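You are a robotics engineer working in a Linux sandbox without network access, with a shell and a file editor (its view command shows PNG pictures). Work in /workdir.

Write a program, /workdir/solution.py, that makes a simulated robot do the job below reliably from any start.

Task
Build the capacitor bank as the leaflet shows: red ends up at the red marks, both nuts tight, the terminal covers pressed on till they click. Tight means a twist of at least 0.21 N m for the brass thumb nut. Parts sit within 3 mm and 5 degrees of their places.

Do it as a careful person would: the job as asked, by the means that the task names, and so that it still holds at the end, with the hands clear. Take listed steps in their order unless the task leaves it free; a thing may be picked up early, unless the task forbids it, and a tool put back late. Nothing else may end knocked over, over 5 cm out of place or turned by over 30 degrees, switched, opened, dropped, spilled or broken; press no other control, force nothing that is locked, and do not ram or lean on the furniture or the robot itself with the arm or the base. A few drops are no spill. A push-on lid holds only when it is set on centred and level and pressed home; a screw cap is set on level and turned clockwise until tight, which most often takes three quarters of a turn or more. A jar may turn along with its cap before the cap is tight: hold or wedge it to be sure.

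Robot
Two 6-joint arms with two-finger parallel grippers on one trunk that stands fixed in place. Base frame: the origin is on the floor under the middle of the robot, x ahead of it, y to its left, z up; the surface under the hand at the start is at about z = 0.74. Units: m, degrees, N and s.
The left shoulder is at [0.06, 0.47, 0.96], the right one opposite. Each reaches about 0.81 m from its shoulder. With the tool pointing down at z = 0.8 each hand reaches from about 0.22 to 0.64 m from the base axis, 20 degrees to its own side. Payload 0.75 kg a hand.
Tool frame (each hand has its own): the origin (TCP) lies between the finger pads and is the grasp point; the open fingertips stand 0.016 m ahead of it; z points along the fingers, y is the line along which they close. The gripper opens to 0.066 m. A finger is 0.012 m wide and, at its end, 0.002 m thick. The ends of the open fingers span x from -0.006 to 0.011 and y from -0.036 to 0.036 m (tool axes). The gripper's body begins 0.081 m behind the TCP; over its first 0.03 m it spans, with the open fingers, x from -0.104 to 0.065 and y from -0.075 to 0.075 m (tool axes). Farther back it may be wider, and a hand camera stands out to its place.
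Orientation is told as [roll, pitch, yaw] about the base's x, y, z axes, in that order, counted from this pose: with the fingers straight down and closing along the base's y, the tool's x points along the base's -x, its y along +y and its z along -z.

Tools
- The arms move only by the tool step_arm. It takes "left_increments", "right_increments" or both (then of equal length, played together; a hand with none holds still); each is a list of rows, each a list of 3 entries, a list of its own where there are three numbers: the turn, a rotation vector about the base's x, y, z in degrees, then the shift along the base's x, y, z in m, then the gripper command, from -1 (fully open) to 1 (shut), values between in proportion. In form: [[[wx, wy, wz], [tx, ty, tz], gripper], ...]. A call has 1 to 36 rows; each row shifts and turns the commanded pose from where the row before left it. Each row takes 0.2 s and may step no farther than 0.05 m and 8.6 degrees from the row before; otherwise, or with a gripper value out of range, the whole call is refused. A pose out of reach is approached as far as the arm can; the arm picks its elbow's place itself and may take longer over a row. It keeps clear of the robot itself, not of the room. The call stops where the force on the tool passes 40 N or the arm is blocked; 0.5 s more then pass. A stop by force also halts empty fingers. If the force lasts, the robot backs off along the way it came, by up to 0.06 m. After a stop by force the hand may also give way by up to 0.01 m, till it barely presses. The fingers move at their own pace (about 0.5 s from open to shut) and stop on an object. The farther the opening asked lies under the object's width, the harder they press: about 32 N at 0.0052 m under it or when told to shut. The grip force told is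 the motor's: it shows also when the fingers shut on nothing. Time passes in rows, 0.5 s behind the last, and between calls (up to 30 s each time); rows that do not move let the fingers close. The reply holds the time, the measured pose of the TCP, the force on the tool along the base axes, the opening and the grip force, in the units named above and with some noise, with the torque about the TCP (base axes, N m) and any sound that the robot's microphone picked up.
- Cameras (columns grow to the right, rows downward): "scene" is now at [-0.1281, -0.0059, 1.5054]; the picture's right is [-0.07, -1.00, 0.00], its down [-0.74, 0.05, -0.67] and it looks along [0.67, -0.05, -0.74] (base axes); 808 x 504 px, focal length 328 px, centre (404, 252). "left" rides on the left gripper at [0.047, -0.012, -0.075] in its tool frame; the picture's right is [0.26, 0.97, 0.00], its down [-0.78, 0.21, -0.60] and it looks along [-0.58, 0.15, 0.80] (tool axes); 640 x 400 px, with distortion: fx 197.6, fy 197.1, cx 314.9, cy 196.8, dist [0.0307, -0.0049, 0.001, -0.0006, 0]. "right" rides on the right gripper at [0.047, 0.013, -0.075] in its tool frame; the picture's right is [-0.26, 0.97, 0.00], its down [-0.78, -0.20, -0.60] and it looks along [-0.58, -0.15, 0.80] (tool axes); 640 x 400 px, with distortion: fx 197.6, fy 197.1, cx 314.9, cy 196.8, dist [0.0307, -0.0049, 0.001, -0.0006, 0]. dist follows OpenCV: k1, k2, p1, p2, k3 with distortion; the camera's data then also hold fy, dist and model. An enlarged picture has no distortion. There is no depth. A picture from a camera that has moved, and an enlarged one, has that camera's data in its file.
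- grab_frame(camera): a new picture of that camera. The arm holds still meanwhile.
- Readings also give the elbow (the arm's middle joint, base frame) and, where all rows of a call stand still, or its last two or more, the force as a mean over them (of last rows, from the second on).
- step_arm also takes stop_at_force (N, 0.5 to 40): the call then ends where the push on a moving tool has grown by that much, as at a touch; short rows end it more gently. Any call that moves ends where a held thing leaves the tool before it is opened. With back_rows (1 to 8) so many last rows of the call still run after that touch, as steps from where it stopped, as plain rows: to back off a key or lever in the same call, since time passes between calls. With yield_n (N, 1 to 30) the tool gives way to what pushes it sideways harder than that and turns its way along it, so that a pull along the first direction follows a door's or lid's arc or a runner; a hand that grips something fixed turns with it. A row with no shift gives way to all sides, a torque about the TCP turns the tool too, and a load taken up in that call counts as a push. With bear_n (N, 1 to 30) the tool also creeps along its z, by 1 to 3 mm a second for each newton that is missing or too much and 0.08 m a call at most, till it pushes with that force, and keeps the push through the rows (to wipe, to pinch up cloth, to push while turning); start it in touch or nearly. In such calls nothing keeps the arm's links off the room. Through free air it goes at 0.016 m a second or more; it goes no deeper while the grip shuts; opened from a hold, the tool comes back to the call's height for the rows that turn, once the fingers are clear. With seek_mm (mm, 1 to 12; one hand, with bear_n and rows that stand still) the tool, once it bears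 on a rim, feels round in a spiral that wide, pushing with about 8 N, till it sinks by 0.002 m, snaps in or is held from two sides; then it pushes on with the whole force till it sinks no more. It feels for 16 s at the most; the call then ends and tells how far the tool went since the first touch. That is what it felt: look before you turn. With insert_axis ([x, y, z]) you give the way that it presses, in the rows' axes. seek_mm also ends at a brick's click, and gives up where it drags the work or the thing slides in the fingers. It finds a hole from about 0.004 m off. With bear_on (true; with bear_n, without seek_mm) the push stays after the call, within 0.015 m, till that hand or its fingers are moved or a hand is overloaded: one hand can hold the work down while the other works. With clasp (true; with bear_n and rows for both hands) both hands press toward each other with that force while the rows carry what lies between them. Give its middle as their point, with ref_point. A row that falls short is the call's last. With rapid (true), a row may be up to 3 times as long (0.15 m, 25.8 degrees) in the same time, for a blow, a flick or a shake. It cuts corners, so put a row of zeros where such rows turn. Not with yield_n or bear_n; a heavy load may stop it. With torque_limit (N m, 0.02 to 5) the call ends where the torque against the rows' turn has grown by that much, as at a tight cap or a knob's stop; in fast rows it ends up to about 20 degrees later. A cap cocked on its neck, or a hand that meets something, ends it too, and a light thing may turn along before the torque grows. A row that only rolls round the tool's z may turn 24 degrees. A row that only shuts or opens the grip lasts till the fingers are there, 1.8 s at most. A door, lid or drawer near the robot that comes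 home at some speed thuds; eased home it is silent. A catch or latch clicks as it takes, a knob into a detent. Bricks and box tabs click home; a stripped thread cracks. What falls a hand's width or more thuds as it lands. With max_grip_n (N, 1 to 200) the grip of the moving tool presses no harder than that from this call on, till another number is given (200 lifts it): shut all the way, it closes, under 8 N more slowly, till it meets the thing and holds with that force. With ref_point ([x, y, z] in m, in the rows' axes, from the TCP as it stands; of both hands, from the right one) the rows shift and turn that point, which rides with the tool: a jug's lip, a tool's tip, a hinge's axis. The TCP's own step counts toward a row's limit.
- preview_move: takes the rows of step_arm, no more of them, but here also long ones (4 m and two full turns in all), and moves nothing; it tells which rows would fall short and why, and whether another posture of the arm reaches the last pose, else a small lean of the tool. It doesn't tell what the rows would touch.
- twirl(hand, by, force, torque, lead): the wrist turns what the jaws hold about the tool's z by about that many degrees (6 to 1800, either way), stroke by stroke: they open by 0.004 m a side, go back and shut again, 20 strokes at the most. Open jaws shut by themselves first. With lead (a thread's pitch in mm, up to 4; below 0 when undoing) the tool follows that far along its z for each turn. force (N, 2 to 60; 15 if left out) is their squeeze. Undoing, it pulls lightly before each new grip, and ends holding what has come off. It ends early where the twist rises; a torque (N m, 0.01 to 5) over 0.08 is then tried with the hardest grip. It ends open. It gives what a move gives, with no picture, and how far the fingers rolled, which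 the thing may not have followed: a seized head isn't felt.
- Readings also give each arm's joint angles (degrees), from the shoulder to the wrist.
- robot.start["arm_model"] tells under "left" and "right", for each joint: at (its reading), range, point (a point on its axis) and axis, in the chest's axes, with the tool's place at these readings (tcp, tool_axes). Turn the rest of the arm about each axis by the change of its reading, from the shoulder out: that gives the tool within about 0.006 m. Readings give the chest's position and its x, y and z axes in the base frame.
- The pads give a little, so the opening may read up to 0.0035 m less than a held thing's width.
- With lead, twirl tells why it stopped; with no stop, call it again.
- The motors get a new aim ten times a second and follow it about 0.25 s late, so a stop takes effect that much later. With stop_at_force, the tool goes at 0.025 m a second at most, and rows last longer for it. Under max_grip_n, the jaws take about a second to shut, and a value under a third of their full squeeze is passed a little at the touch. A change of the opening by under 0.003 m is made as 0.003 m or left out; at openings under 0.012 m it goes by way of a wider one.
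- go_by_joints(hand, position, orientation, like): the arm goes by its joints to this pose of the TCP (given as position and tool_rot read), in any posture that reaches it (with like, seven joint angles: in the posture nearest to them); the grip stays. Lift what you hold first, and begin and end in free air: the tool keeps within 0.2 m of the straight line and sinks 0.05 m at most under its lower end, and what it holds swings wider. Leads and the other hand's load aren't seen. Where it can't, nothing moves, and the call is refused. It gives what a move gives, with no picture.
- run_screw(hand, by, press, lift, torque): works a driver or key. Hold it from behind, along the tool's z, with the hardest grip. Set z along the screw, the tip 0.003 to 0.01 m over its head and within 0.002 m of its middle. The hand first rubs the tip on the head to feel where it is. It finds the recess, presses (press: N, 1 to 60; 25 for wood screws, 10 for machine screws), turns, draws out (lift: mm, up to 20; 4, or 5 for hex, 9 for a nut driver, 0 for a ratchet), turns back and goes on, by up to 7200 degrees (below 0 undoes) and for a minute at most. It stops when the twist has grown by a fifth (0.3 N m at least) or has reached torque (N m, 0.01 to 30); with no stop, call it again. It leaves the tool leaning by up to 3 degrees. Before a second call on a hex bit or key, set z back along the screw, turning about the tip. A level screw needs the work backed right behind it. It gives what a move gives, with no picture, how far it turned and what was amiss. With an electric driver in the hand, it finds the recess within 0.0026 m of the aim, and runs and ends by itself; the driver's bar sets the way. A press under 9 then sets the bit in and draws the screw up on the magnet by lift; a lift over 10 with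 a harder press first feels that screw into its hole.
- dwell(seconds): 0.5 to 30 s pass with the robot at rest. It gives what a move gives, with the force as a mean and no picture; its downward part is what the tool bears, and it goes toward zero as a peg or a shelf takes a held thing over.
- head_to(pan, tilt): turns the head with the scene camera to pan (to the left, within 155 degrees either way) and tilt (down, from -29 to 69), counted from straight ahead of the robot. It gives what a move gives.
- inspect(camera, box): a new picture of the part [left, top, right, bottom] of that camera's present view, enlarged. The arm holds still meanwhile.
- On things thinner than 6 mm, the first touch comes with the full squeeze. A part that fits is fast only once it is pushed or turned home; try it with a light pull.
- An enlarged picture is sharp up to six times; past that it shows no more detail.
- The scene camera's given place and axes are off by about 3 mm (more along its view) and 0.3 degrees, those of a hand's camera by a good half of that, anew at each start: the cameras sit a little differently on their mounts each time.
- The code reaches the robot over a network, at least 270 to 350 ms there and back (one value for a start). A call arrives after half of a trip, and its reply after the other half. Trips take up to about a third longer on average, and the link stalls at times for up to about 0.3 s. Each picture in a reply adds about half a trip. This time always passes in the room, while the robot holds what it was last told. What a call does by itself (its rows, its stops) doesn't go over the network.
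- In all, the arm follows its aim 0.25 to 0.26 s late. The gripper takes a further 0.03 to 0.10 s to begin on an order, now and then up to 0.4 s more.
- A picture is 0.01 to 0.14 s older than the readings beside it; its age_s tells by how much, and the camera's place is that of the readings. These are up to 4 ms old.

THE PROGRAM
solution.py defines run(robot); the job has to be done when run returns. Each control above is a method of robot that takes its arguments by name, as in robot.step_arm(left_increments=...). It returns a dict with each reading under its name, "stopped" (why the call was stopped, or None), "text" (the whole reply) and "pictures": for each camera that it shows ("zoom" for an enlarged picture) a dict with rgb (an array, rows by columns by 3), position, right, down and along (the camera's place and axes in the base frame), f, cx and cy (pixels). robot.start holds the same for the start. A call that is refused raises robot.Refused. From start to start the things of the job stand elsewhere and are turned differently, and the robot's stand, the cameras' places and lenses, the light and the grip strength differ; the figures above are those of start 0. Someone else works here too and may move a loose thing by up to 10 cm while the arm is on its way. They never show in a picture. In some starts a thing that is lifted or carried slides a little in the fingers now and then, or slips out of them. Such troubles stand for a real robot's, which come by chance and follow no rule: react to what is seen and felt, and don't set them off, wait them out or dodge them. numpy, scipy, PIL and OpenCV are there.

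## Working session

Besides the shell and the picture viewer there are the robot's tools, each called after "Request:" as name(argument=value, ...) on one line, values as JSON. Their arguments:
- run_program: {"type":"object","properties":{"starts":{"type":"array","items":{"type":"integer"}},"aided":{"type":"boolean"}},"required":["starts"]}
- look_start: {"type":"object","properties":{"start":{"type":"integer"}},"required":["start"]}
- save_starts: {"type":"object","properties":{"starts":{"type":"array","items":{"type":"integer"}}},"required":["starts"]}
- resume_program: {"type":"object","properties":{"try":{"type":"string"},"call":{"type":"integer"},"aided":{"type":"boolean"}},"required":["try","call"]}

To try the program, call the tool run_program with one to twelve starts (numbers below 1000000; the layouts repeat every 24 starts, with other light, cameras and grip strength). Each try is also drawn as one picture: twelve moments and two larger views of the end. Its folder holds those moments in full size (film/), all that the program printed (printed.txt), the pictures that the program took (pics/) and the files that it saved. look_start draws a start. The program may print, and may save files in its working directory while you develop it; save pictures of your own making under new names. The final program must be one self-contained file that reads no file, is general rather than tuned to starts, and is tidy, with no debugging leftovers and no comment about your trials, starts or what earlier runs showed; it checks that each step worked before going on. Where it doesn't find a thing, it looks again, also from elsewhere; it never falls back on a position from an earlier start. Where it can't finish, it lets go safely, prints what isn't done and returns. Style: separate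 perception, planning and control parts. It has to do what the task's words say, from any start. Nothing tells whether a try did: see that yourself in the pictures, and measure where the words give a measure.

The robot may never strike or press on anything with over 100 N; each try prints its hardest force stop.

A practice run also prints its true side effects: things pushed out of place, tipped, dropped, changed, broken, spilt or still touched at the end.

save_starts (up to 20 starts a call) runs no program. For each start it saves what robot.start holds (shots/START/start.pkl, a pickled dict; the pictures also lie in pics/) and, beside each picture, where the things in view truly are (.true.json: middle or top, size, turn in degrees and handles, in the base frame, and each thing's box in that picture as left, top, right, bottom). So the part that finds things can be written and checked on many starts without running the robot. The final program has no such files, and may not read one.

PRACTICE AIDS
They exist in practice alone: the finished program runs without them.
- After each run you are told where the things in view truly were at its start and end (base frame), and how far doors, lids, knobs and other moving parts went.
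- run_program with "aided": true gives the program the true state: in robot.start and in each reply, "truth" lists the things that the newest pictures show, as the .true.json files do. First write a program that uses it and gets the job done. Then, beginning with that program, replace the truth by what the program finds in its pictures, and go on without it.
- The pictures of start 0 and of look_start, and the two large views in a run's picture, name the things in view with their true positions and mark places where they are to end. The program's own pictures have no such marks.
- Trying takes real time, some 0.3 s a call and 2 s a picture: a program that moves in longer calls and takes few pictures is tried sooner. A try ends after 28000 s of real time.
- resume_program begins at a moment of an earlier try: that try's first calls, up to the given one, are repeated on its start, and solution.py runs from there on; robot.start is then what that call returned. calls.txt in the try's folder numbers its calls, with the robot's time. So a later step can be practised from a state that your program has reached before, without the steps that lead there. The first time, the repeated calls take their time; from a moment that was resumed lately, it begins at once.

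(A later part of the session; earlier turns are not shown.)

```bash
cd /workdir/dev; ls; wc -l src/*; cat build.sh; cat hook.py; cat exp10.py
```

```text
B0.pkl
B1.pkl
a.png
a.txt
an1.py
an10.py
an11.py
an12.py
an13.py
an14.py
an15.py
an2.py
an3.py
an4.py
an4b.py
an4c.py
an6.pkl
an6.py
an6b.py
an6c.py
an9.py
b.txt
build.sh
bundle.py
cal0.py
cal1.py
cal2.py
cfg.py
exp1.py
exp10.py
exp2.py
exp3.py
exp4.py
exp5.py
exp6.py
exp7.py
exp8.py
exp9.py
f_008_start6.jpg
f_008_start6.pkl
f_009_start1.jpg
f_009_start1.pkl
f_009_start10.jpg
f_009_start10.pkl
f_009_start11.jpg
f_009_start11.pkl
f_009_start13.jpg
f_009_start13.pkl
f_009_start2.jpg
f_009_start2.pkl
f_009_start7.jpg
f_009_start7.pkl
fing.py
fing2.py
fitlathe.py
g0.png
g1.png
g2.png
g3.png
g4.png
hold.py
hook.py
kin.py
lay.py
leads.npy
leaf.py
lib.py
ls5.py
mock.py
nt
ov0.py
parts0.py
parts1.py
plot.py
sh.py
sheet.py
sheet0.png
sheet10.png
simple.py
src
stats.py
t_find.py
t_plan.py
tools.py
tri.py
truth.txt
vis0.py
   95 src/00_head.py
  180 src/10_shapes.py
   80 src/15_parts.py
  308 src/20_vision.py
  150 src/25_finder.py
  111 src/40_arm.py
   69 src/45_room.py
  204 src/50_grips.py
  214 src/60_control.py
   94 src/70_job.py
  217 src/75_work.py
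 1722 total
#!/bin/bash
# build.sh EXPERIMENT.py : development build;  build.sh : final build
cd /workdir/dev
python3 - "$@" <<'P'
import sys,glob
s='\n\n'.join(open(f).read().rstrip()+'\n' for f in sorted(glob.glob('src/*.py')))
if len(sys.argv)>1:
    s+='\n\n'+open('hook.py').read()+'\n'+'\n'.join(open(f).read() for f in sys.argv[1:])
else:
    s=''.join(l for l in s.splitlines(True) if '#DEV' not in l)
compile(s,'solution.py','exec')
open('/workdir/solution.py','w').write(s)
P
# ---------------- development harness (never in the final program) ----------------
import pickle, time, traceback, sys, base64, zlib
np.set_printoptions(precision=2,suppress=True,linewidth=200)
class Logged:
    def __init__(s,robot):
        s.robot=robot; s.start=robot.start; s.Refused=robot.Refused; s.n=0; s.f=open('log.pkl','wb'); s.t0=time.time(); s.t=0
        pickle.dump(('start',{},robot.start),s.f)
    def __getattr__(s,name):
        if name.startswith('__'): raise AttributeError(name)
        def call(**k):
            s.n+=1
            r=getattr(s.robot,name)(**k); s.t=r.get('t',s.t)
            rr=dict(r)
            if rr.get('pictures'): rr['pictures']={c:{**p,'rgb':cv2.imencode('.jpg',p['rgb'],[1,97,cv2.IMWRITE_JPEG_SAMPLING_FACTOR,cv2.IMWRITE_JPEG_SAMPLING_FACTOR_444])[1]} for c,p in rr['pictures'].items()}
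            pickle.dump((name,k,rr),s.f); s.f.flush()
            extra=[l for l in r.get('text','').split('\n') if not l.startswith(('left_','right_','chest','head pan','t:','taken','left joints','right joints','stops so far')) and l.strip()] if name not in('grab_frame','inspect') else []
            if extra or r.get('stopped'): note('  !',name,r.get('stopped'),extra)
            return r
        return call
ROBOT=None; NOTES=open('notes.txt','w')
def note(*a):
    print(f'[{ROBOT.n if ROBOT else 0}]',*a,file=NOTES,flush=True)
def tw(t): return np.round(np.r_[t[:3]*1e3,t[3:]/DEG],1)
def overlay(tr,name,crop=False):
    v=tr.view; im=(255*np.clip(v.rgb,0,1)[:,:,::-1]**0.8).astype(np.uint8).copy()
    if len(tr.rows):
        off,sure=tr.match(2.5)
        for p,n,a,s in zip(tr.pixels,tr.normal,off,sure):
            c=(0,255,0) if s>0.2 and abs(a)<1.2 else (255,0,255); t=n[::-1]*(1,-1)*1.5
            cv2.line(im,tuple(np.round((p-t)*8).astype(int).tolist()),tuple(np.round((p+t)*8).astype(int).tolist()),c,1,cv2.LINE_AA,3)
    cv2.imwrite(f'o{ROBOT.n:04d}_{name}.jpg',im)

RESUME=None
def _ids(robot):
    d={('shape',k):v for k,v in SHAPES.items()}; d.update({('f',k):v for k,v in FINGERS.items()})
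    d.update({('g',k):v for k,v in globals().items() if isinstance(v,(type,Shape)) and k[0].isupper()}); d['robot',0]=robot
    return d
def checkpoint(obj,label):
    back={id(v):k for k,v in _ids(ROBOT).items()}
    class P(pickle.Pickler):
        def persistent_id(s,o): return back.get(id(o))
    with open(f'state_{ROBOT.n}.pkl','wb') as f: P(f).dump((ROBOT.n,obj))
    note('=====',label,f't={ROBOT.t:.0f} real={time.time()-ROBOT.t0:.0f}')
def case(name,view,*args):
    back={id(v):k for k,v in _ids(ROBOT).items()}
    class P(pickle.Pickler):
        def persistent_id(s,o): return back.get(id(o))
    rgb=view.rgb; view.rgb=cv2.imencode('.jpg',np.clip(rgb*200,0,255).round().astype(np.uint8),[1,98,cv2.IMWRITE_JPEG_SAMPLING_FACTOR,cv2.IMWRITE_JPEG_SAMPLING_FACTOR_444])[1]
    with open(f'c{ROBOT.n:04d}_{name}.pkl','wb') as f: P(f).dump((view,)+args)
    view.rgb=rgb
def restore(path):
    d=_ids(ROBOT)
    class U(pickle.Unpickler):
        def persistent_load(s,k): return d[tuple(k)]
    ROBOT.n,obj=U(open(path,'rb')).load()
    return obj

def run(robot):
    global ROBOT; ROBOT=robot=Logged(robot)
    try: job(robot)
    except Exception: note(traceback.format_exc())
def job(robot):
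    B=restore('/workdir/runs/019_start1/state_720.pkl'); rig=B.rig; arm=rig.right
    old=B.places; B.places=leaflet()
    for a,b in zip(old,B.places): b.part=a.part
    bar=old[14].part; bar.T=bar.seat
    place=B.places[15]; goal=B.holder.T@place.T
    (cost,tool),part=min(((plan_carry(arm,B.room(arm,[p]),p,goal,place.depth+0.02),p) for p in B.loose if p.kind==place.kind),key=lambda o:o[0][0])
    note('lean',angle(tool[:3,2],-Z)/DEG)
    B.pick(arm,part,tool); seat=B.hover(arm,place); B.seat=seat
    B.line_up(arm,seat,place.depth+.002)
    checkpoint(B,'over')
    B.sink(arm,seat,0); B.look(arm); note('held',tw(twist_between(seat,part.T))); B.rig.close_up('scene',[part],0.03)
    checkpoint(B,'on')
    for by in (180,360,360):
        r=rig.call('twirl',hand='right',by=by,lead=1.25,torque=0.25); note(r['text'])
        arm.load=None; B.seated.append(part); part.seat=part.T; B.take_bearings(arm); B.seated.remove(part)
        B.sight('right',part,slack(2,2)); note('nut',tw(twist_between(seat,part.T)),'tool',tw(twist_between(seat@inverse(arm.hold),arm.T))); B.rig.close_up('scene',[part],0.03)
```

```bash
cd /workdir/dev; cat src/00_head.py src/10_shapes.py src/15_parts.py
```

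```text
"""Builds the capacitor bank of the leaflet with two arms.

The file has five parts: geometry, the shapes of the parts, perception, planning and control.
Lengths are in metres and angles in radians, except in the shape tables, which are in millimetres.
"""
import functools
import itertools

import cv2
import numpy as np
from scipy.spatial import ConvexHull
from scipy.spatial.transform import Rotation

cv2.setNumThreads(1)

# ======================================================================================
# Geometry
# ======================================================================================

MM = 1e-3
DEG = np.pi / 180
X, Y, Z = np.eye(3)


def unit(v):
    v = np.asarray(v, float)
    return v / np.maximum(np.linalg.norm(v, axis=-1, keepdims=True), 1e-12)


def size(v):
    return float(np.linalg.norm(v))


def turn(rotvec):
    return Rotation.from_rotvec(rotvec).as_matrix()


def rotvec(R):
    return Rotation.from_matrix(R).as_rotvec()


def swing(a, b):
    """The least rotation that takes direction a to direction b."""
    axis = np.cross(a, b)
    if size(axis) < 1e-9:
        axis = np.cross(a, X if abs(unit(a)[0]) < 0.9 else Y) * 1e-9
    return turn(unit(axis) * np.arctan2(size(axis), np.dot(a, b)))


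def angle(a, b):
    return float(np.arctan2(size(np.cross(a, b)), np.dot(a, b)))


def pose(p=(0, 0, 0), R=None):
    T = np.eye(4)
    T[:3, 3] = p
    if R is not None:
        T[:3, :3] = R
    return T


def inverse(T):
    return pose(-T[:3, :3].T @ T[:3, 3], T[:3, :3].T)


def carry(T, points):
    return np.asarray(points) @ T[:3, :3].T + T[:3, 3]


def shifted(T, shift):
    return pose(T[:3, 3] + shift, T[:3, :3])


def turned(T, R, pivot):
    return pose(pivot + R @ (T[:3, 3] - pivot), R @ T[:3, :3])


def nudged(T, twist):
    """T after a twist: a shift, then a rotation vector about T's origin, both in base axes."""
    return pose(T[:3, 3] + twist[:3], turn(twist[3:]) @ T[:3, :3])


def twist_between(A, B):
    return np.r_[B[:3, 3] - A[:3, 3], rotvec(B[:3, :3] @ A[:3, :3].T)]


def slack(shift_mm, turn_deg, axes=None):
    """How far a pose may be off, as columns of twists (one standard deviation each)."""
    spread = np.r_[np.ones(3) * shift_mm * MM, np.ones(3) * turn_deg * DEG]
    basis = np.kron(np.eye(2), np.eye(3) if axes is None else axes) * spread
    return basis[:, spread > 0]


def covariance(basis):
    return basis @ basis.T
# ======================================================================================
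# Shapes of the parts (millimetres)
# ======================================================================================

# The colour qualities by which an edge is told from its background.
PALE, DARK, RED, BLUE, GREEN, BRASS, STEEL, PLAIN = range(8)   # a plain edge shows only from close by
NONE = -1
TELLING = [BLUE, RED, GREEN, BRASS, DARK, STEEL, PALE, NONE]   # of two tints that meet, the earlier tells more


class Drum:
    """An upright solid cylinder."""

    def __init__(self, x, y, radius, low, high):
        self.centre = np.array([x, y]) * MM
        self.radius, self.low, self.high = radius * MM, low * MM, high * MM

    def blocks(self, start, ray):
        flat, run = start[:, :2] - self.centre, ray[:, :2]
        a, b = (run * run).sum(1) + 1e-15, (flat * run).sum(1)
        root = b * b - a * ((flat * flat).sum(1) - self.radius ** 2)
        half = np.sqrt(np.maximum(root, 0))
        rise = np.where(np.abs(ray[:, 2]) < 1e-9, 1e-9, ray[:, 2])
        ends = (np.array([[self.low], [self.high]]) - start[:, 2]) / rise
        enter = np.maximum(np.maximum((-b - half) / a, ends.min(0)), 0)
        leave = np.minimum(np.minimum((-b + half) / a, ends.max(0)), 1)
        return (root > 0) & (enter < leave)

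    def distance(self, points):
        side = np.linalg.norm(points[..., :2] - self.centre, axis=-1) - self.radius
        end = np.maximum(self.low - points[..., 2], points[..., 2] - self.high)
        return np.hypot(np.maximum(side, 0), np.maximum(end, 0)) + np.minimum(np.maximum(side, end), 0)

    def surface(self, step):
        heights = np.linspace(self.low, self.high, int((self.high - self.low) / step) + 2)
        rings = [(self.radius, z) for z in heights] + [(r, z) for r in np.arange(0, self.radius, step) for z in heights[[0, -1]]]
        return np.array([(*(self.centre + r * np.array([np.cos(a), np.sin(a)])), z)
                         for r, z in rings for a in np.arange(0, 2 * np.pi, step / max(r, step))])


class Hull:
    """A convex solid, which may have upright round holes (x, y, radius)."""

    def __init__(self, corners, holes=(), margin=0.0):
        self.corners = np.array(corners, float) * MM
        self.planes = np.unique(ConvexHull(self.corners).equations.round(7), axis=0)
        self.planes[:, 3] -= margin * MM
        self.holes = np.array(holes, float).reshape(-1, 3) * MM

    def blocks(self, start, ray):
        height = start @ self.planes[:, :3].T + self.planes[:, 3]
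        rate = ray @ self.planes[:, :3].T
        at = -height / np.where(np.abs(rate) < 1e-12, 1e-12, rate)
        enter = np.where(rate <= -1e-12, at, 0).max(1).clip(0)
        leave = np.where(rate > -1e-12, at, 1).min(1).clip(None, 1)
        hit = enter < leave
        for x, y, radius in self.holes:
            ends = [start[:, :2] + t[:, None] * ray[:, :2] - (x, y) for t in (enter, leave)]
            hit &= np.linalg.norm(ends, axis=2).max(0) > radius
        return hit

    def distance(self, points):
        return (points @ self.planes[:, :3].T + self.planes[:, 3]).max(-1)

    def surface(self, step):
        points = [self.corners]
        for triangle in self.corners[ConvexHull(self.corners).simplices]:
            count = int(size(np.ptp(triangle, axis=0)) / step * 1.5) + 1
            points.append(np.array([(i, j, count - i - j) for i in range(count + 1) for j in range(count + 1 - i)])
                          @ triangle / count)
        points = np.vstack(points)
        return points[np.unique(np.round(points / step), axis=0, return_index=True)[1]]


def box(xs, ys, zs, holes=(), margin=0.0):
    return Hull(list(itertools.product(xs, ys, zs)), holes, margin)


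def rectangle(x, y, half_x, half_y, corner=0.0, step=3.0):
    """Samples of an outline: places, outward normals and lengths."""
    rows = []
    for normal in np.array([[1.0, 0], [0, 1], [-1, 0], [0, -1]]):
        along = np.array([-normal[1], normal[0]])
        out, half = (half_x, half_y - corner) if normal[0] else (half_y, half_x - corner)
        count = max(1, round(2 * half / step))
        for s in (np.arange(count) + 0.5) / count * 2 - 1:
            rows.append([*((x, y) + normal * out + along * s * half), *normal, 2 * half / count])
        if corner:
            slant = unit(normal + along)
            rows.append([*((x, y) + normal * (out - corner) + along * half + slant * corner), *slant, corner])
    return np.array(rows)


def circle(x, y, radius, step=3.0, hole=False):
    count = max(16, round(2 * np.pi * radius / step))
    around = np.arange(count) * 2 * np.pi / count
    radial = np.c_[np.cos(around), np.sin(around)]
    return np.c_[(x, y) + radius * radial, -radial if hole else radial, np.full(count, 2 * np.pi * radius / count)]


class Shape:
    """The edges, round flanks and solids of a part, in its own frame."""

    def __init__(self):
        self.edges = np.zeros((0, 22))
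        self.flanks = []
        self.solids = []

    def probes(self):
        """Points all over the surface, the closer the smaller the solid."""
        return np.vstack([solid.surface(0.006 if len(self.edges) else 0.012) for solid in self.solids])

    def bounds(self):
        return self.probes.min(0), self.probes.max(0)

    def distance(self, points):
        return np.min([solid.distance(points) for solid in self.solids], 0)

    def add_edge(self, outline, z, first, second, crease=NONE):
        """An edge between two faces, each given as (normal, way into the face, tint).

        The directions are (outward, upward) pairs. Where both faces show, the first has more of the crease's tint.
        """
        count = len(outline)
        out = np.c_[outline[:, 2:4], np.zeros(count)]
        directions = [d[0] * out + d[1] * Z for face in (first, second) for d in face[:2]]
        rows = np.c_[outline[:, :2] * MM, np.full(count, z * MM), np.cross(Z, out), np.hstack(directions),
                     np.tile([first[2], second[2], crease], (count, 1)), outline[:, 4] * MM]
        self.edges = np.vstack([self.edges, rows])

    def add_paint(self, outline, z, tint):
        self.add_edge(outline, z, ((0, 1), (-1, 0), tint), ((0, 1), (1, 0), NONE), tint)

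    def add_plate(self, half_x, half_y, corner, low, high, tint, holes=(), step=3.0, crease=PALE, foot=None):
        foot = tint if foot is None else foot
        for outline in [rectangle(0, 0, half_x, half_y, corner, step)] + [circle(*h, step, True) for h in holes]:
            self.add_edge(outline, high, ((0, 1), (-1, 0), tint), ((1, 0), (0, -1), foot), crease)
            self.add_edge(outline, low, ((0, -1), (-1, 0), tint), ((1, 0), (0, 1), foot))
        self.solids.append(box((-half_x, half_x), (-half_y, half_y), (low, high), holes))
        return self

    def add_lathe(self, profile, y=0.0, step=3.0):
        """A round body. The profile runs upward as (radius, z, tint of the face that begins there)."""
        faces = []
        for (r0, z0, tint), (r1, z1, _) in zip(profile, profile[1:]):
            run = unit([r1 - r0, z1 - z0])
            faces.append(((run[1], -run[0]), run, tint))
            if z1 > z0:
                self.solids.append(Drum(0, y, min(r0, r1), z0, z1))
            if r0 == r1 and z1 - z0 > 2.5 and tint != NONE:
                self.flanks.append((y * MM, r0 * MM, z0 * MM, z1 * MM, tint, step * MM))
        for (radius, z, _), below, above in zip(profile[1:], faces, faces[1:]):
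            pair = sorted([(below[0], -below[1], below[2]), above], key=lambda face: TELLING.index(face[2]))
            crease = pair[0][2] if pair[0][2] != pair[1][2] or pair[0][2] == NONE else PLAIN
            self.add_edge(circle(0, y, radius, step), z, *pair, crease)
        return self

    def outline(self, eye):
        """The edges that face a camera at eye: places, tangents, ways into the part, tints and lengths."""
        e = self.edges
        sight = unit(eye - e[:, :3])
        first, second = (e[:, 6:9] * sight).sum(1), (e[:, 12:15] * sight).sum(1)
        tint = np.where(first > 0, np.where(second > 0, e[:, 20], e[:, 18]), np.where(second > 0, e[:, 19], NONE))
        lift = unit(e[:, 6:9] + e[:, 12:15])
        flatter = np.where((first > second)[:, None], e[:, 9:12], -e[:, 15:18])
        inward = np.where((np.minimum(first, second) > 0)[:, None], flatter, -lift)
        rows = [np.c_[e[:, :6], inward, lift, tint, e[:, 21]][tint != NONE]]
        for y, radius, low, high, tint, step in self.flanks:
            away = eye[:2] - (0, y)
            if size(away) > radius * 1.05:
                count = max(2, round((high - low) / step))
                for side in (-1, 1):
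                    around = np.arctan2(away[1], away[0]) + side * np.arccos(radius / size(away))
                    out = np.array([np.cos(around), np.sin(around), 0])
                    row = np.tile(np.r_[radius * out + y * Y, Z, -out, out, tint, (high - low) / count], (count, 1))
                    row[:, 2] = low + (np.arange(count) + 0.5) / count * (high - low)
                    rows.append(row)
        return np.vstack(rows)
# The holder's frame: origin on its floor, y along the row of cells toward the red end, z up.
SLOTS = [130 - 52 * k for k in range(6)]
POSTS = (184, -184)
POST_TOP = 118


def holder_shape():
    shape = Shape().add_plate(37.2, 204.3, 5, -14, 0, DARK, step=8, crease=NONE, foot=NONE)
    for side in (-1, 1):
        for y in POSTS:
            shape.add_paint(rectangle(25 * side, y, 8.2, 16.2), 0, RED if y > 0 else PALE)
        for y in SLOTS[0::2]:
            long, short = rectangle(33 * side, y, 1.4, 8.2, step=2), rectangle(33 * side, y, 4.5, 1.4, step=1.5)
            shape.add_paint(long[np.abs(long[:, 1] - y) > 2.5], 0, RED)
            shape.add_paint(short[np.abs(short[:, 0] - 33 * side) > 2.5], 0, RED)
        for y in SLOTS[1::2]:
            shape.add_paint(rectangle(33 * side, y, 1.4, 8.2, step=2), 0, PALE)
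        shape.solids += [box((21 * side, 28 * side), (y - 11, y + 11), (0, 15)) for y in SLOTS]
    for y in POSTS:
        shape.add_lathe([(9, 0, DARK), (9, 64, DARK), (4, 64, STEEL), (4, POST_TOP - 1.5, STEEL),
                         (3, POST_TOP, STEEL), (0, POST_TOP, NONE)], y)
    return shape


def cell_shape():
    """Origin in the middle, z toward the red end."""
    return Shape().add_lathe([
        (0, -44.5, STEEL), (4.8, -44.5, STEEL), (6, -43.3, STEEL), (6, -40, STEEL), (13, -40, STEEL), (13, -38, STEEL),
        (21, -38, STEEL), (23, -36, STEEL), (23, -26, BLUE), (23, 26, RED), (23, 36, RED), (21, 38, RED),
        (13, 38, STEEL), (13, 40, STEEL), (6, 40, STEEL), (6, 43.3, STEEL), (4.8, 44.5, STEEL), (0, 44.5, NONE)])


def terminal_shape(tint):
    return Shape().add_lathe([(0, 0, BRASS), (14, 0, BRASS), (14, 4.5, BRASS), (13.5, 5, BRASS), (9, 5, tint),
                              (9, 15.5, tint), (7.4, 17.5, tint), (4, 17.5, BRASS), (4, 31.5, BRASS),
                              (3, 33, BRASS), (0, 33, NONE)], step=2)


def cover_shape(tint):
    return Shape().add_lathe([(0, 0, tint), (10, 0, tint), (10, 17, tint), (8.75, 20.8, tint), (0, 20.8, NONE)], step=2)


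def finger_shape(side):
    """One finger in the tool's frame, with the hand shut."""
    shape = Shape()
    blade = [(6, 0, 18), (-6, 0, 18), (6, 2.5, 18), (-6, 2.5, 18), (18, 7, -36), (22, 19.5, -38), (-33, 10, -54),
             (-33, 26, -54), (20, 8, -59), (20, 26, -59)]
    knuckle = [(x, y, z) for x, z in [(18, -36), (24, -42), (26, -51), (23, -57), (0, -57)] for y in (8, 26)]
    root = itertools.product((-23, 21), (8, 26), (-57, -90))
    shape.solids = [Hull(np.array(list(corners)) * (1, side, 1), margin=1.0) for corners in (blade, knuckle, root)]
    return shape


def blocks(*solids):
    """A shape without edges: it only hides things and stands in the way."""
    shape = Shape()
    shape.solids = list(solids)
    return shape


POST_HOLES = [(0, y, 4.7) for y in POSTS]
SHAPES = {
    "holder": holder_shape(),
    "cell": cell_shape(),
    "link": Shape().add_plate(11.9, 39, 3, -2.5, 2.5, STEEL, [(0, 26, 6.8), (0, -26, 6.8)], crease=STEEL, foot=NONE),
    "spacer": Shape().add_plate(29, 198, 4, -3, 3, PALE, [(0, y, 23.7) for y in SLOTS] + POST_HOLES, 5, foot=NONE),
    "bar": Shape().add_plate(17, 198, 4, -5, 5, GREEN, [(0, 130, 10.5), (0, -130, 10.5)] + POST_HOLES, 5),
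    "red terminal": terminal_shape(RED),
    "white terminal": terminal_shape(STEEL),
    "nut": Shape().add_lathe([(0, 0, NONE), (8, 0, NONE), (8, 3.8, NONE), (13.55, 3.8, BRASS), (13.55, 13, BRASS),
                              (4.3, 13, STEEL), (0, 13, NONE)], step=2),
    "red cover": cover_shape(RED),
    "black cover": cover_shape(DARK),
}
FINGERS = {side: finger_shape(side) for side in (-1, 1)}
HAND = blocks(box((-104, 65), (-75, 75), (-111, -81)), box((-60, 45), (-40, 40), (-230, -111)),
              box((38, 65), (-25, 25), (-81, -64)))
LIMB = blocks(box((-32, 32), (-32, 32), (-25, 325)))
DECK = blocks(box((-400, 185), (-700, 700), (700, 835)))   # the robot's own, in the base frame
LEAFLET = blocks(Hull([(x, y, z) for x, z in [(211, -14), (355, 256), (355, -14)] for y in (-212, 212)]))   # from the holder
```

```bash
cd /workdir/dev; cat src/20_vision.py src/25_finder.py
```

```text
# ======================================================================================
# Perception: fitting shapes to pictures
# ======================================================================================

class Body:
    """A thing with a shape and a believed pose in the base frame."""

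    def __init__(self, shape, T, kind=""):
        self.shape, self.T, self.kind = shape, T, kind

    @property
    def p(self):
        return self.T[:3, 3]

    @property
    def axis(self):
        return self.T[:3, 2]


def tints(rgb):
    """The colour qualities of white-balanced pixels (0 to 1), in the order of their numbers."""
    r, g, b = rgb[..., 0], rgb[..., 1], rgb[..., 2]
    warm = np.minimum(r, g)
    low, high = np.minimum(warm, b), np.maximum(np.maximum(r, g), b)
    scale = 1 / (high + 0.06)
    pale = 0.45 * np.log(low + 0.04)
    return np.stack([pale, -0.45 * np.log(high + 0.04),
                     np.maximum((r - np.maximum(g, b)) * scale - 0.15, 0),
                     np.maximum((b - np.maximum(r, g)) * scale, 0),
                     np.maximum((g - np.maximum(r, b)) * scale, 0) * 2,
                     np.maximum((warm - b - 2 * np.maximum(g - r, 0)) * scale, 0) * 1.2,
                     pale, 0 * pale], -1)


def greyness(rgb):
    """1 for pixels without colour, 0 for those with a clear one."""
    return np.clip((0.42 - np.ptp(rgb, axis=-1) / (rgb.max(-1) + 0.1)) / 0.14, 0, 1)


class View:
    """A picture. Its camera sits at mount in the frame T, which is the hand for a hand's camera."""

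    def __init__(self, picture, T, mount, white=(1, 1, 1)):
        self.rgb = picture["rgb"].astype(np.float32) / (255 * np.array(white, np.float32))
        self.focal = np.array([picture["f"], picture.get("fy", picture["f"])])
        self.centre = np.array([picture["cx"], picture["cy"]]) - 0.5
        self.bend = picture.get("dist")
        self.T, self.mount = T, mount
        self.screens = []   # bodies that only hide others
        self.plain = 0.6    # how much a sharp edge counts if its colours are off, as they are in the hand's shade

    @property
    def camera(self):
        return self.T @ self.mount

    def project(self, points):
        """Pixels of points; those behind or far beside the camera come out far off the picture."""
        local = carry(inverse(self.camera), points)
        flat = local[..., :2] / np.maximum(local[..., 2:], 1e-4)
        if self.bend is not None:
            k1, k2, p1, p2, _ = self.bend
            a, b = flat[..., 0], flat[..., 1]
            square = np.minimum(a * a + b * b, 5.0)
            flat = flat * (1 + k1 * square + k2 * square ** 2)[..., None] + np.stack(
                [2 * p1 * a * b + p2 * (square + 2 * a * a), p1 * (square + 2 * b * b) + 2 * p2 * a * b], -1
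            ) * (square < 5.0)[..., None]
        return np.where(local[..., 2:] > 1e-3, flat * self.focal + self.centre, -1e4)

    def rays(self, pixels):
        flat = (np.array(pixels, float) - self.centre) / self.focal
        if self.bend is not None:
            flat = cv2.undistortPoints(flat.reshape(-1, 1, 2), np.eye(3), np.array(self.bend)).reshape(flat.shape)
        return unit(np.concatenate([flat, np.ones_like(flat[..., :1])], -1) @ self.camera[:3, :3].T)

    def on_level(self, pixels, z):
        rays, eye = self.rays(pixels), self.camera[:3, 3]
        return eye + rays * (z - eye[2]) / rays[..., 2:]

    def inside(self, pixels, border=3):
        return ((pixels > border) & (pixels < np.array(self.rgb.shape[1::-1]) - 1 - border)).all(-1)

    def sample(self, pixels):
        pixels = pixels.astype(np.float32)
        return cv2.remap(self.rgb, pixels[..., 0], pixels[..., 1], cv2.INTER_LINEAR, borderMode=cv2.BORDER_REPLICATE)

    def hidden(self, points, bodies):
        covered = np.zeros(len(points), bool)
        for body in list(bodies) + self.screens:
            back = inverse(body.T)
            open_ones = np.flatnonzero(~covered)
            start = carry(back, points[open_ones])
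            ray = carry(back, self.camera[:3, 3]) - start
            for solid in body.shape.solids:
                covered[open_ones[solid.blocks(start, ray)]] = True
        return covered


class Trace:
    """The edges of some bodies that should show in a view."""

    def __init__(self, view, bodies, others=()):
        self.view, self.bodies = view, bodies
        eye = view.camera[:3, 3]
        rows = [body.shape.outline(carry(inverse(body.T), eye)) for body in bodies]
        self.owner = np.repeat(np.arange(len(bodies)), [len(r) for r in rows])
        self.rows = np.vstack(rows)
        self.update()
        self.keep(view.inside(self.pixels) & (self.weight > 0.02) & ((self.tint != PLAIN) | (view.plain > 0)))
        lifted = self.points + 0.5 * MM * (self.world[:, 3] + unit(eye - self.points))
        self.keep(~view.hidden(lifted, list(bodies) + [b for b in others if b not in bodies]))

    def keep(self, chosen):
        self.rows, self.owner = self.rows[chosen], self.owner[chosen]
        self.update()

    def update(self):
        """Projects the edges anew from the present poses."""
        poses = np.array([body.T for body in self.bodies])[self.owner]
        self.world = np.einsum("nij,nkj->nki", poses[:, :3, :3], self.rows[:, :12].reshape(-1, 4, 3))
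        self.points = self.world[:, 0] + poses[:, :3, 3]
        self.tint = self.rows[:, 12].astype(int)
        self.pixels = self.view.project(self.points)
        along, inward = (self.view.project(self.points + 1e-4 * self.world[:, k]) - self.pixels for k in (1, 2))
        self.normal = unit(along[:, ::-1] * (1, -1))
        self.normal *= np.where((self.normal * inward).sum(1) < 0, -1, 1)[:, None]
        self.weight = np.minimum(np.linalg.norm(along, axis=1) / 1e-4 * self.rows[:, 13] / 5, 1.5)

    @property
    def keys(self):
        """For each edge: its tint * 8 + the direction of its normal, in eighths of a turn."""
        return self.tint * 8 + np.round(np.arctan2(self.normal[:, 1], self.normal[:, 0]) / (np.pi / 4)).astype(int) % 8

    def motion(self, thing):
        """How the pixels move with a twist of a body or of the view (rows by 2 by 6)."""
        camera = self.view.camera
        local = carry(inverse(camera), self.points)
        per_shift = (camera[:3, :2].T[None] - (local[:, :2] / local[:, 2:])[:, :, None] * camera[:3, 2]) \
            * (self.view.focal[0] / local[:, 2])[:, None, None]
        rates = np.concatenate([per_shift, np.cross((self.points - thing.T[:3, 3])[:, None], per_shift)], 2)
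        if thing is self.view:
            return -rates
        return rates * np.array([body is thing for body in self.bodies])[self.owner][:, None, None]

    def match(self, reach):
        """Looks for each edge along its normal. Gives the offsets in pixels and how sure each is (0 to 1)."""
        if not len(self.rows):
            return np.zeros(0), np.zeros(0)
        stride = 0.5 if reach < 5 else 1.0
        pad, near = int(2 / stride), int(1 / stride)
        steps = np.arange(-round(reach / stride) - pad, round(reach / stride) + pad + 1) * stride
        line = self.pixels[:, None] + steps[:, None] * self.normal[:, None]
        aside = (np.clip(1.5 * self.weight, 1.1, 2.2)[:, None] * self.normal[:, ::-1] * (1, -1))[:, None]
        colours = sum(self.view.sample(line + k * aside) for k in (-1, 0, 1)) / 3
        quality = np.take_along_axis(tints(colours), self.tint[:, None, None], 2)[..., 0]
        count, span = len(steps) - 2 * pad, int(np.ceil(1.5 / stride))

        def change(values, offset, width):
            return values[:, pad + offset + width:][:, :count] - values[:, pad + offset - width:][:, :count]

        rise = change(quality, 0, span)
        rise = np.where((self.tint == STEEL)[:, None], np.abs(rise) * greyness(colours[:, 2 * pad:]), rise)
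        before, here, after = (np.linalg.norm(change(colours, k, near), axis=2) for k in (-1, 0, 1))
        contrast = here / (colours[:, pad:-pad].mean(2) + 0.15)
        sharp = self.view.plain * np.clip((contrast - 2.2 * np.median(contrast) - 0.01) / 0.06, 0, 1)
        sure = np.maximum(np.clip((rise - 0.02) / 0.13, 0, 1) * (here > 0.025), sharp) * (here >= before) * (here >= after)
        offsets = steps[pad:-pad]
        best = np.argmax(sure * (1 + np.clip(rise, 0, 0.6)) * np.exp(-(offsets / reach) ** 2), 1)
        before, here, after, sure = (a[np.arange(len(best)), best] for a in (before, here, after, sure))
        fine = 0.5 * (before - after) / np.minimum(before - 2 * here + after, -1e-6)
        return offsets[best] + stride * np.clip(fine, -0.5, 0.5), sure

    def support(self, body=None):
        """The share of the edges that the picture bears out, and how much edge is in sight."""
        offsets, sure = self.match(2.5)
        tolerance = np.clip(0.35 * MM * self.view.focal[0] / np.linalg.norm(self.points - self.view.camera[:3, 3], axis=1), 1.2, 2.2)
        weight = self.weight * np.array([body in (None, b) for b in self.bodies])[self.owner]
        seen = (np.abs(offsets) < tolerance) * np.minimum(2 * sure, 1)
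        telling = weight * np.where(self.tint >= STEEL, 0.35, 1)
        return float(telling @ seen / (telling.sum() + 1e-6)), float(weight.sum())


BLUR = 0.4   # pixels by which all edges of a picture may lie inside or outside their true places


def refine(views, bodies, free, others=(), reaches=(6, 3, 2), priors=None):
    """Moves the free things ({view or body: slack}) till the bodies' edges lie on those in the pictures.

    The slack counts from the pose in priors, or else from the present one. Gives the traces and, for each free
    thing, the covariance of its twist.
    """
    origin = {thing: (priors or {}).get(thing, thing.T) for thing in free}
    ends = np.cumsum([0] + [basis.shape[1] for basis in free.values()])
    part = {thing: slice(a, b) for thing, a, b in zip(free, ends, ends[1:])}
    x = np.concatenate([np.linalg.lstsq(basis, twist_between(origin[thing], thing.T), rcond=None)[0]
                        for thing, basis in free.items()] + [[0]])
    for number, reach in enumerate(reaches):
        if number in (0, len(reaches) - 1):
            traces = [Trace(view, bodies, others) for view in views]
        for _ in range(2):
            rates, offsets, weights = [], [], []
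            for trace in traces:
                offset, sure = trace.match(reach)
                rates.append(np.column_stack([np.einsum("ni,nij->nj", trace.normal, trace.motion(thing)) @ basis
                                              for thing, basis in free.items()] + [np.full(len(offset), BLUR)]))
                offsets.append(offset)
                weights.append(sure * trace.weight / 0.45 ** 2)
            rates, offsets, weights = np.vstack(rates), np.concatenate(offsets), np.concatenate(weights)
            step, x[-1] = np.zeros(len(x)), 0
            for width in np.array([0.6, 0.4, 0.25, 0.25]) * reach:
                robust = weights / (1 + ((offsets - rates @ step) / width) ** 2) ** 2
                firmness = rates.T @ (rates * robust[:, None]) + np.eye(len(x))
                step = np.linalg.solve(firmness, rates.T @ (robust * offsets) - x)
            x = x + step
            for thing, basis in free.items():
                thing.T = nudged(origin[thing], basis @ x[part[thing]])
            for trace in traces:
                trace.update()
    spread = np.linalg.inv(firmness)
    return traces, {thing: basis @ spread[part[thing], part[thing]] @ basis.T for thing, basis in free.items()}


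def edges_in(image, low, high):
    """The rows, columns and uphill directions of the edges in an image with one channel or more."""
    dx, dy = (cv2.Sobel(image * 1000, cv2.CV_32F, a, 1 - a).reshape(*image.shape[:2], -1) for a in (1, 0))
    steepest = np.argmax(dx ** 2 + dy ** 2, 2)[..., None]
    dx, dy = (np.take_along_axis(d, steepest, 2)[..., 0] for d in (dx, dy))
    rows, columns = np.nonzero(cv2.Canny(dx.astype(np.int16), dy.astype(np.int16), low, high, L2gradient=True))
    return rows, columns, np.arctan2(dy[rows, columns], dx[rows, columns])


def edge_distances(view, window, keys, shrink):
    """For each key (tint * 8 + direction): the distance from each pixel of the window to such an edge."""
    (left, top), (right, bottom) = window
    patch = cv2.resize(view.rgb[top:bottom, left:right], None, fx=1 / shrink, fy=1 / shrink,
                       interpolation=cv2.INTER_AREA)
    smooth = cv2.GaussianBlur(patch, (0, 0), 0.8)
    qualities = tints(smooth)
    maps = np.zeros((len(keys),) + patch.shape[:2], np.float32)

    def distances(rows, columns, chosen):
        clear = np.ones(patch.shape[:2], np.uint8)
        clear[rows[chosen], columns[chosen]] = 0
        return np.minimum(cv2.distanceTransform(clear, cv2.DIST_L2, 3), 100) * shrink

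    for tint in set(keys // 8):
        rows, columns, heading = edges_in(qualities[..., tint], 200, 330)
        for index in np.flatnonzero(keys // 8 == tint):
            way = keys[index] % 8 * np.pi / 4
            agree = np.cos(heading - way)
            chosen = agree > 0.78
            if tint == STEEL:
                within = patch[(rows + round(2 * np.sin(way))).clip(0, len(patch) - 1),
                               (columns + round(2 * np.cos(way))).clip(0, patch.shape[1] - 1)]
                chosen = (np.abs(agree) > 0.78) & (greyness(within) > 0.5)
            maps[index] = distances(rows, columns, chosen)
    if view.plain:
        rows, columns, heading = edges_in(0.45 * np.log(smooth + 0.12), 90, 160)
        for way in range(4):
            any_edge = distances(rows, columns, np.abs(np.cos(heading - way * np.pi / 4)) > 0.85)
            maps[keys % 4 == way] = np.minimum(maps[keys % 4 == way], 1.5 * any_edge + 1)
    return maps


def search(view, bodies, thing, basis, others=(), count=1200):
    """Moves one thing (the view or a body), within its slack, to where the edges fit best."""
    trace = Trace(view, bodies, others)
    if len(trace.rows) < 8:
        return
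    dice = np.random.default_rng(0)
    if len(trace.rows) > 220:
        trace.keep(dice.choice(len(trace.rows), 220, replace=False, p=trace.weight / trace.weight.sum()))
        trace.weight = np.ones(220)
    rates = trace.motion(thing) @ basis
    metric = np.einsum("nij,nik->jk", rates, rates) / len(rates)
    spread = np.sqrt(np.trace(metric))
    if spread < 1.5:
        return
    limit = np.array(view.rgb.shape[1::-1])
    window = np.clip([trace.pixels.min(0) - 3 * spread - 8, trace.pixels.max(0) + 3 * spread + 8], 0, limit).astype(int)
    keys, layer = np.unique(trace.keys, return_inverse=True)
    shrink = 2 if np.prod(window[1] - window[0]) > 90000 else 1
    maps = edge_distances(view, window, keys, shrink)
    weight = trace.weight / trace.weight.sum()
    flat_rates = rates.reshape(-1, basis.shape[1]).T.astype(np.float32) / shrink
    base = ((trace.pixels - window[0] + 0.5) / shrink).astype(np.float32)

    def cost(tries, cap):
        at = (base + (tries.astype(np.float32) @ flat_rates).reshape(len(tries), -1, 2)).astype(np.int32)
        far = maps[layer, at[..., 1].clip(0, maps.shape[1] - 1), at[..., 0].clip(0, maps.shape[2] - 1)]
        return np.minimum(far / cap, 1) @ weight + 0.004 * (tries ** 2).sum(1)

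    tries = dice.normal(size=(count, basis.shape[1])) * dice.uniform(0.3, 1.6, (count, 1))
    for cap in np.geomspace(max(0.7 * spread, 3.0), 2.5, 7):
        best = tries[np.argsort(cost(tries, cap))[:24]]
        stride = np.linalg.cholesky(np.linalg.inv(np.eye(len(metric)) * 4 + metric / (0.25 * cap) ** 2))
        steps = dice.normal(size=(count // 2, len(metric))) * dice.uniform(0.3, 1.5, (count // 2, 1))
        tries = np.vstack([best, best[dice.integers(24, size=count // 2)] + steps @ stride.T])
    thing.T = nudged(thing.T, basis @ tries[np.argmin(cost(tries, 2.5))])


def locate(view, bodies, thing, basis, others=(), also=None):
    """Searches for the pose of one thing and refines it, along with the things in also ({thing: slack})."""
    priors = {thing: thing.T}
    search(view, bodies, thing, basis, others)
    (trace,), spreads = refine([view], bodies, {thing: basis, **(also or {})}, others, priors=priors)
    return trace, spreads[thing]


# ======================================================================================
# Perception: finding the parts on the table
# ======================================================================================

TABLE = 0.74
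BENCH = np.array([[0.20, -0.66], [0.78, 0.40]])   # the corners of the stretch of table that is searched
COUNTS = {"holder": 1, "bar": 1, "spacer": 1, "cell": 6, "link": 5, "red terminal": 1, "white terminal": 1, "nut": 2,
          "red cover": 1, "black cover": 1}
ON_SIDE = turn(Y * np.pi / 2)
UPSIDE_DOWN = turn(X * np.pi)


def rest_poses(kind, fallen=False):
    """The ways in which a part may lie over the base's origin: as it was laid out, or after a fall."""
    def ways(height, R=np.eye(3), yaws=(0,)):
        return [pose((0, 0, TABLE + height * MM), turn(Z * yaw * DEG) @ R) for yaw in yaws]

    if kind == "holder":
        return ways(14, yaws=[a + b for a in (0, 180) for b in range(-6, 7, 3)])
    if kind in ("spacer", "bar"):
        return ways(20, yaws=range(-90, 90, 3) if fallen else range(-9, 10, 3))
    if kind == "cell":
        return ways(52) + ways(52, UPSIDE_DOWN) + ways(23, ON_SIDE, range(0, 360, 18))
    if kind == "link":
        return ways(2.5 if fallen else 16.5, yaws=range(0, 180, 12))
    if not fallen:
        return ways(0)
    if kind == "nut":
        return ways(13, UPSIDE_DOWN) + ways(13.5, ON_SIDE, range(0, 360, 30))
    if kind.endswith("cover"):
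        return ways(20.8, UPSIDE_DOWN) + ways(10, ON_SIDE, range(0, 360, 30))
    return ways(13, turn(Y * 108 * DEG), range(0, 360, 24))


def lying_slack(body, shift_mm, yaw_deg, height_mm=1.0, tilt_deg=0.3):
    """The slack of a thing that lies on something level."""
    return slack(np.array([shift_mm, shift_mm, height_mm]), np.array([tilt_deg, tilt_deg, yaw_deg]))


def stitch(wide, tiles):
    """Joins enlarged pictures, given by their boxes, into one, with the brightness of the wide picture."""
    boxes = np.array(list(tiles))
    zoom = round(next(iter(tiles.values()))["f"] / wide["f"])
    left, top = boxes[:, :2].min(0)
    rgb = np.zeros((*(boxes[:, 2:].max(0) - (left, top))[::-1] * zoom, 3), np.float32)
    for (x0, y0, x1, y1), tile in tiles.items():
        model = wide["rgb"][y0:y1, x0:x1]
        small = cv2.resize(tile["rgb"], model.shape[1::-1], interpolation=cv2.INTER_AREA)
        fair = np.maximum(model, small).max(2) < 245
        gain = (model[fair].sum(0) + 1.0) / (small[fair].sum(0) + 1.0)
        rgb[(y0 - top) * zoom:(y1 - top) * zoom, (x0 - left) * zoom:(x1 - left) * zoom] = tile["rgb"] * gain
    return dict(wide, rgb=rgb, f=wide["f"] * zoom, cx=(wide["cx"] - left) * zoom, cy=(wide["cy"] - top) * zoom)


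def white_of(view):
    """The colour in which a camera sees the pale table."""
    spots = np.stack(np.meshgrid(*np.linspace(*BENCH, 60).T, [TABLE]), -1).reshape(-1, 3)
    pixels = view.project(spots)
    colours = view.sample(pixels[view.inside(pixels)][None])[0]
    colours = colours[(colours.max(1) < 0.98) & (colours.min(1) > 0.55 * colours.max(1))]
    white = np.median(colours[colours.sum(1) >= np.median(colours.sum(1))], 0) if len(colours) > 30 else np.ones(3)
    return white / white.max()


def overlap(a, b):
    """Whether two bodies take up the same room."""
    return size(a.p - b.p) < 18 * MM or any(one.shape.distance(carry(inverse(one.T), other.p + 3 * MM * Z)) < 0
                                            for one, other in ((a, b), (b, a)))


def level_grid(half, step):
    steps = np.arange(-half, half + step / 2, step)
    return np.stack(np.meshgrid(steps, steps, [0]), -1).reshape(-1, 3)


class Finder:
    """Searches a view for parts, by the distance of their edges from those in the picture."""

    PATCH, STEP, SHRINK = 0.15, 0.005, 2

    def __init__(self, view):
        self.view = view
        self.maps = edge_distances(view, ((0, 0), view.rgb.shape[1::-1]), np.arange(56), self.SHRINK)

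    def misfit(self, points, keys, offsets, reach):
        """How far the edge points, at each offset, lie from like edges in the picture: 0 to 1 at reach."""
        view = self.view
        local = carry(inverse(view.camera), points).astype(np.float32) \
            + (offsets @ view.camera[:3, :3]).astype(np.float32)[:, None]
        columns, rows = (((local[..., k] / local[..., 2] * view.focal[k] + view.centre[k] + 0.5) / self.SHRINK)
                         .astype(np.int32).clip(0, self.maps.shape[2 - k] - 1) for k in (0, 1))
        return np.minimum(self.maps[keys, rows, columns] / (reach * view.focal[0] / local[0, 0, 2]), 1).mean(1)

    def guesses(self, kind, rests, area, screens):
        """Poses that a kind of part may have within an area, the likeliest first."""
        dice, coarse, fine = np.random.default_rng(0), [], []
        offsets = level_grid(self.PATCH / 2, self.STEP)
        for x, y in itertools.product(*(np.arange(a, b, self.PATCH) + self.PATCH / 2 for a, b in area.T)):
            spots = offsets + (x, y, rests[0][2, 3] + 0.012)
            taken = self.view.hidden(spots, screens) | (spots[:, :2] > area[1]).any(1) \
                | ~self.view.inside(self.view.project(spots))
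            for rest in rests:
                body = Body(SHAPES[kind], shifted(rest, (x, y, 0)))
                trace = Trace(self.view, [body])
                if len(trace.rows) < 12 or taken.all():
                    continue
                trace.keep(dice.choice(len(trace.rows), 64, p=trace.weight / trace.weight.sum()))
                cost = self.misfit(trace.points, trace.keys, offsets, 1.4 * self.STEP) + taken
                for _ in range(6):
                    best = np.argmin(cost)
                    coarse.append((cost[best], shifted(body.T, offsets[best]), trace.points - body.p, trace.keys))
                    cost[np.abs(offsets - offsets[best]).max(1) < 0.015] = 1
        offsets = level_grid(self.STEP, self.STEP / 4)
        for _, T, spokes, keys in sorted(coarse, key=lambda item: item[0])[:400]:
            yaws = [turn(Z * k * min(0.002 / np.abs(spokes).max(), 0.06)) for k in range(-3, 4)]
            cost = np.array([self.misfit(T[:3, 3] + spokes @ R.T, keys, offsets, 0.5 * self.STEP) for R in yaws])
            yaw, best = np.unravel_index(np.argmin(cost), cost.shape)
            fine.append((cost.min(), shifted(turned(T, yaws[yaw], T[:3, 3]), offsets[best])))
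        return [T for _, T in sorted(fine, key=lambda item: item[0])]

    def mark(self, body, others):
        """How well the picture bears a body out; a half-hidden one counts for less."""
        share, in_sight = Trace(self.view, [body], others).support()
        return share * np.interp(in_sight / (Trace(self.view, [body]).weight.sum() + 1e-6), (0, 0.4, 1), (0, 0.8, 1))

    def find(self, kind, count, known, area=BENCH, fallen=False):
        """Up to count parts of a kind, other than the known bodies."""
        long = kind in ("holder", "spacer", "bar")
        tried, pool, sure = [], [], []
        for T in self.guesses(kind, rest_poses(kind, fallen), area, [b for b in known if not len(b.shape.edges)]):
            body = Body(SHAPES[kind], T, kind)
            if sum(size(T[:3, 3] - p) < 0.015 for p in tried) > 2 or any(overlap(body, b) for b in known + sure):
                continue
            tried.append(body.p)
            locate(self.view, [body], body, lying_slack(body, 3, 1.5 if long else 8), known + sure)
            if not any(overlap(body, b) for b in known):
                pool.append(body)
                if self.mark(body, known + sure) > {"cell": 0.68, "link": 0.8}.get(kind, 0.88 if long else 0.75) and not any(overlap(body, b) for b in sure):
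                    sure.append(body)
            if len(sure) == count or len(tried) > 12 + 6 * count:
                break
        found = []
        while pool and len(found) < count:
            marks = [self.mark(body, known + found) for body in pool]
            note(kind, np.sort(marks)[::-1][:3], len(tried), pool[np.argmax(marks)].p)  #DEV
            if max(marks) < (0.7 if kind == "link" else 0.55):
                break
            found.append(pool[np.argmax(marks)])
            pool = [body for body in pool if not overlap(body, found[-1])]
        return found
```

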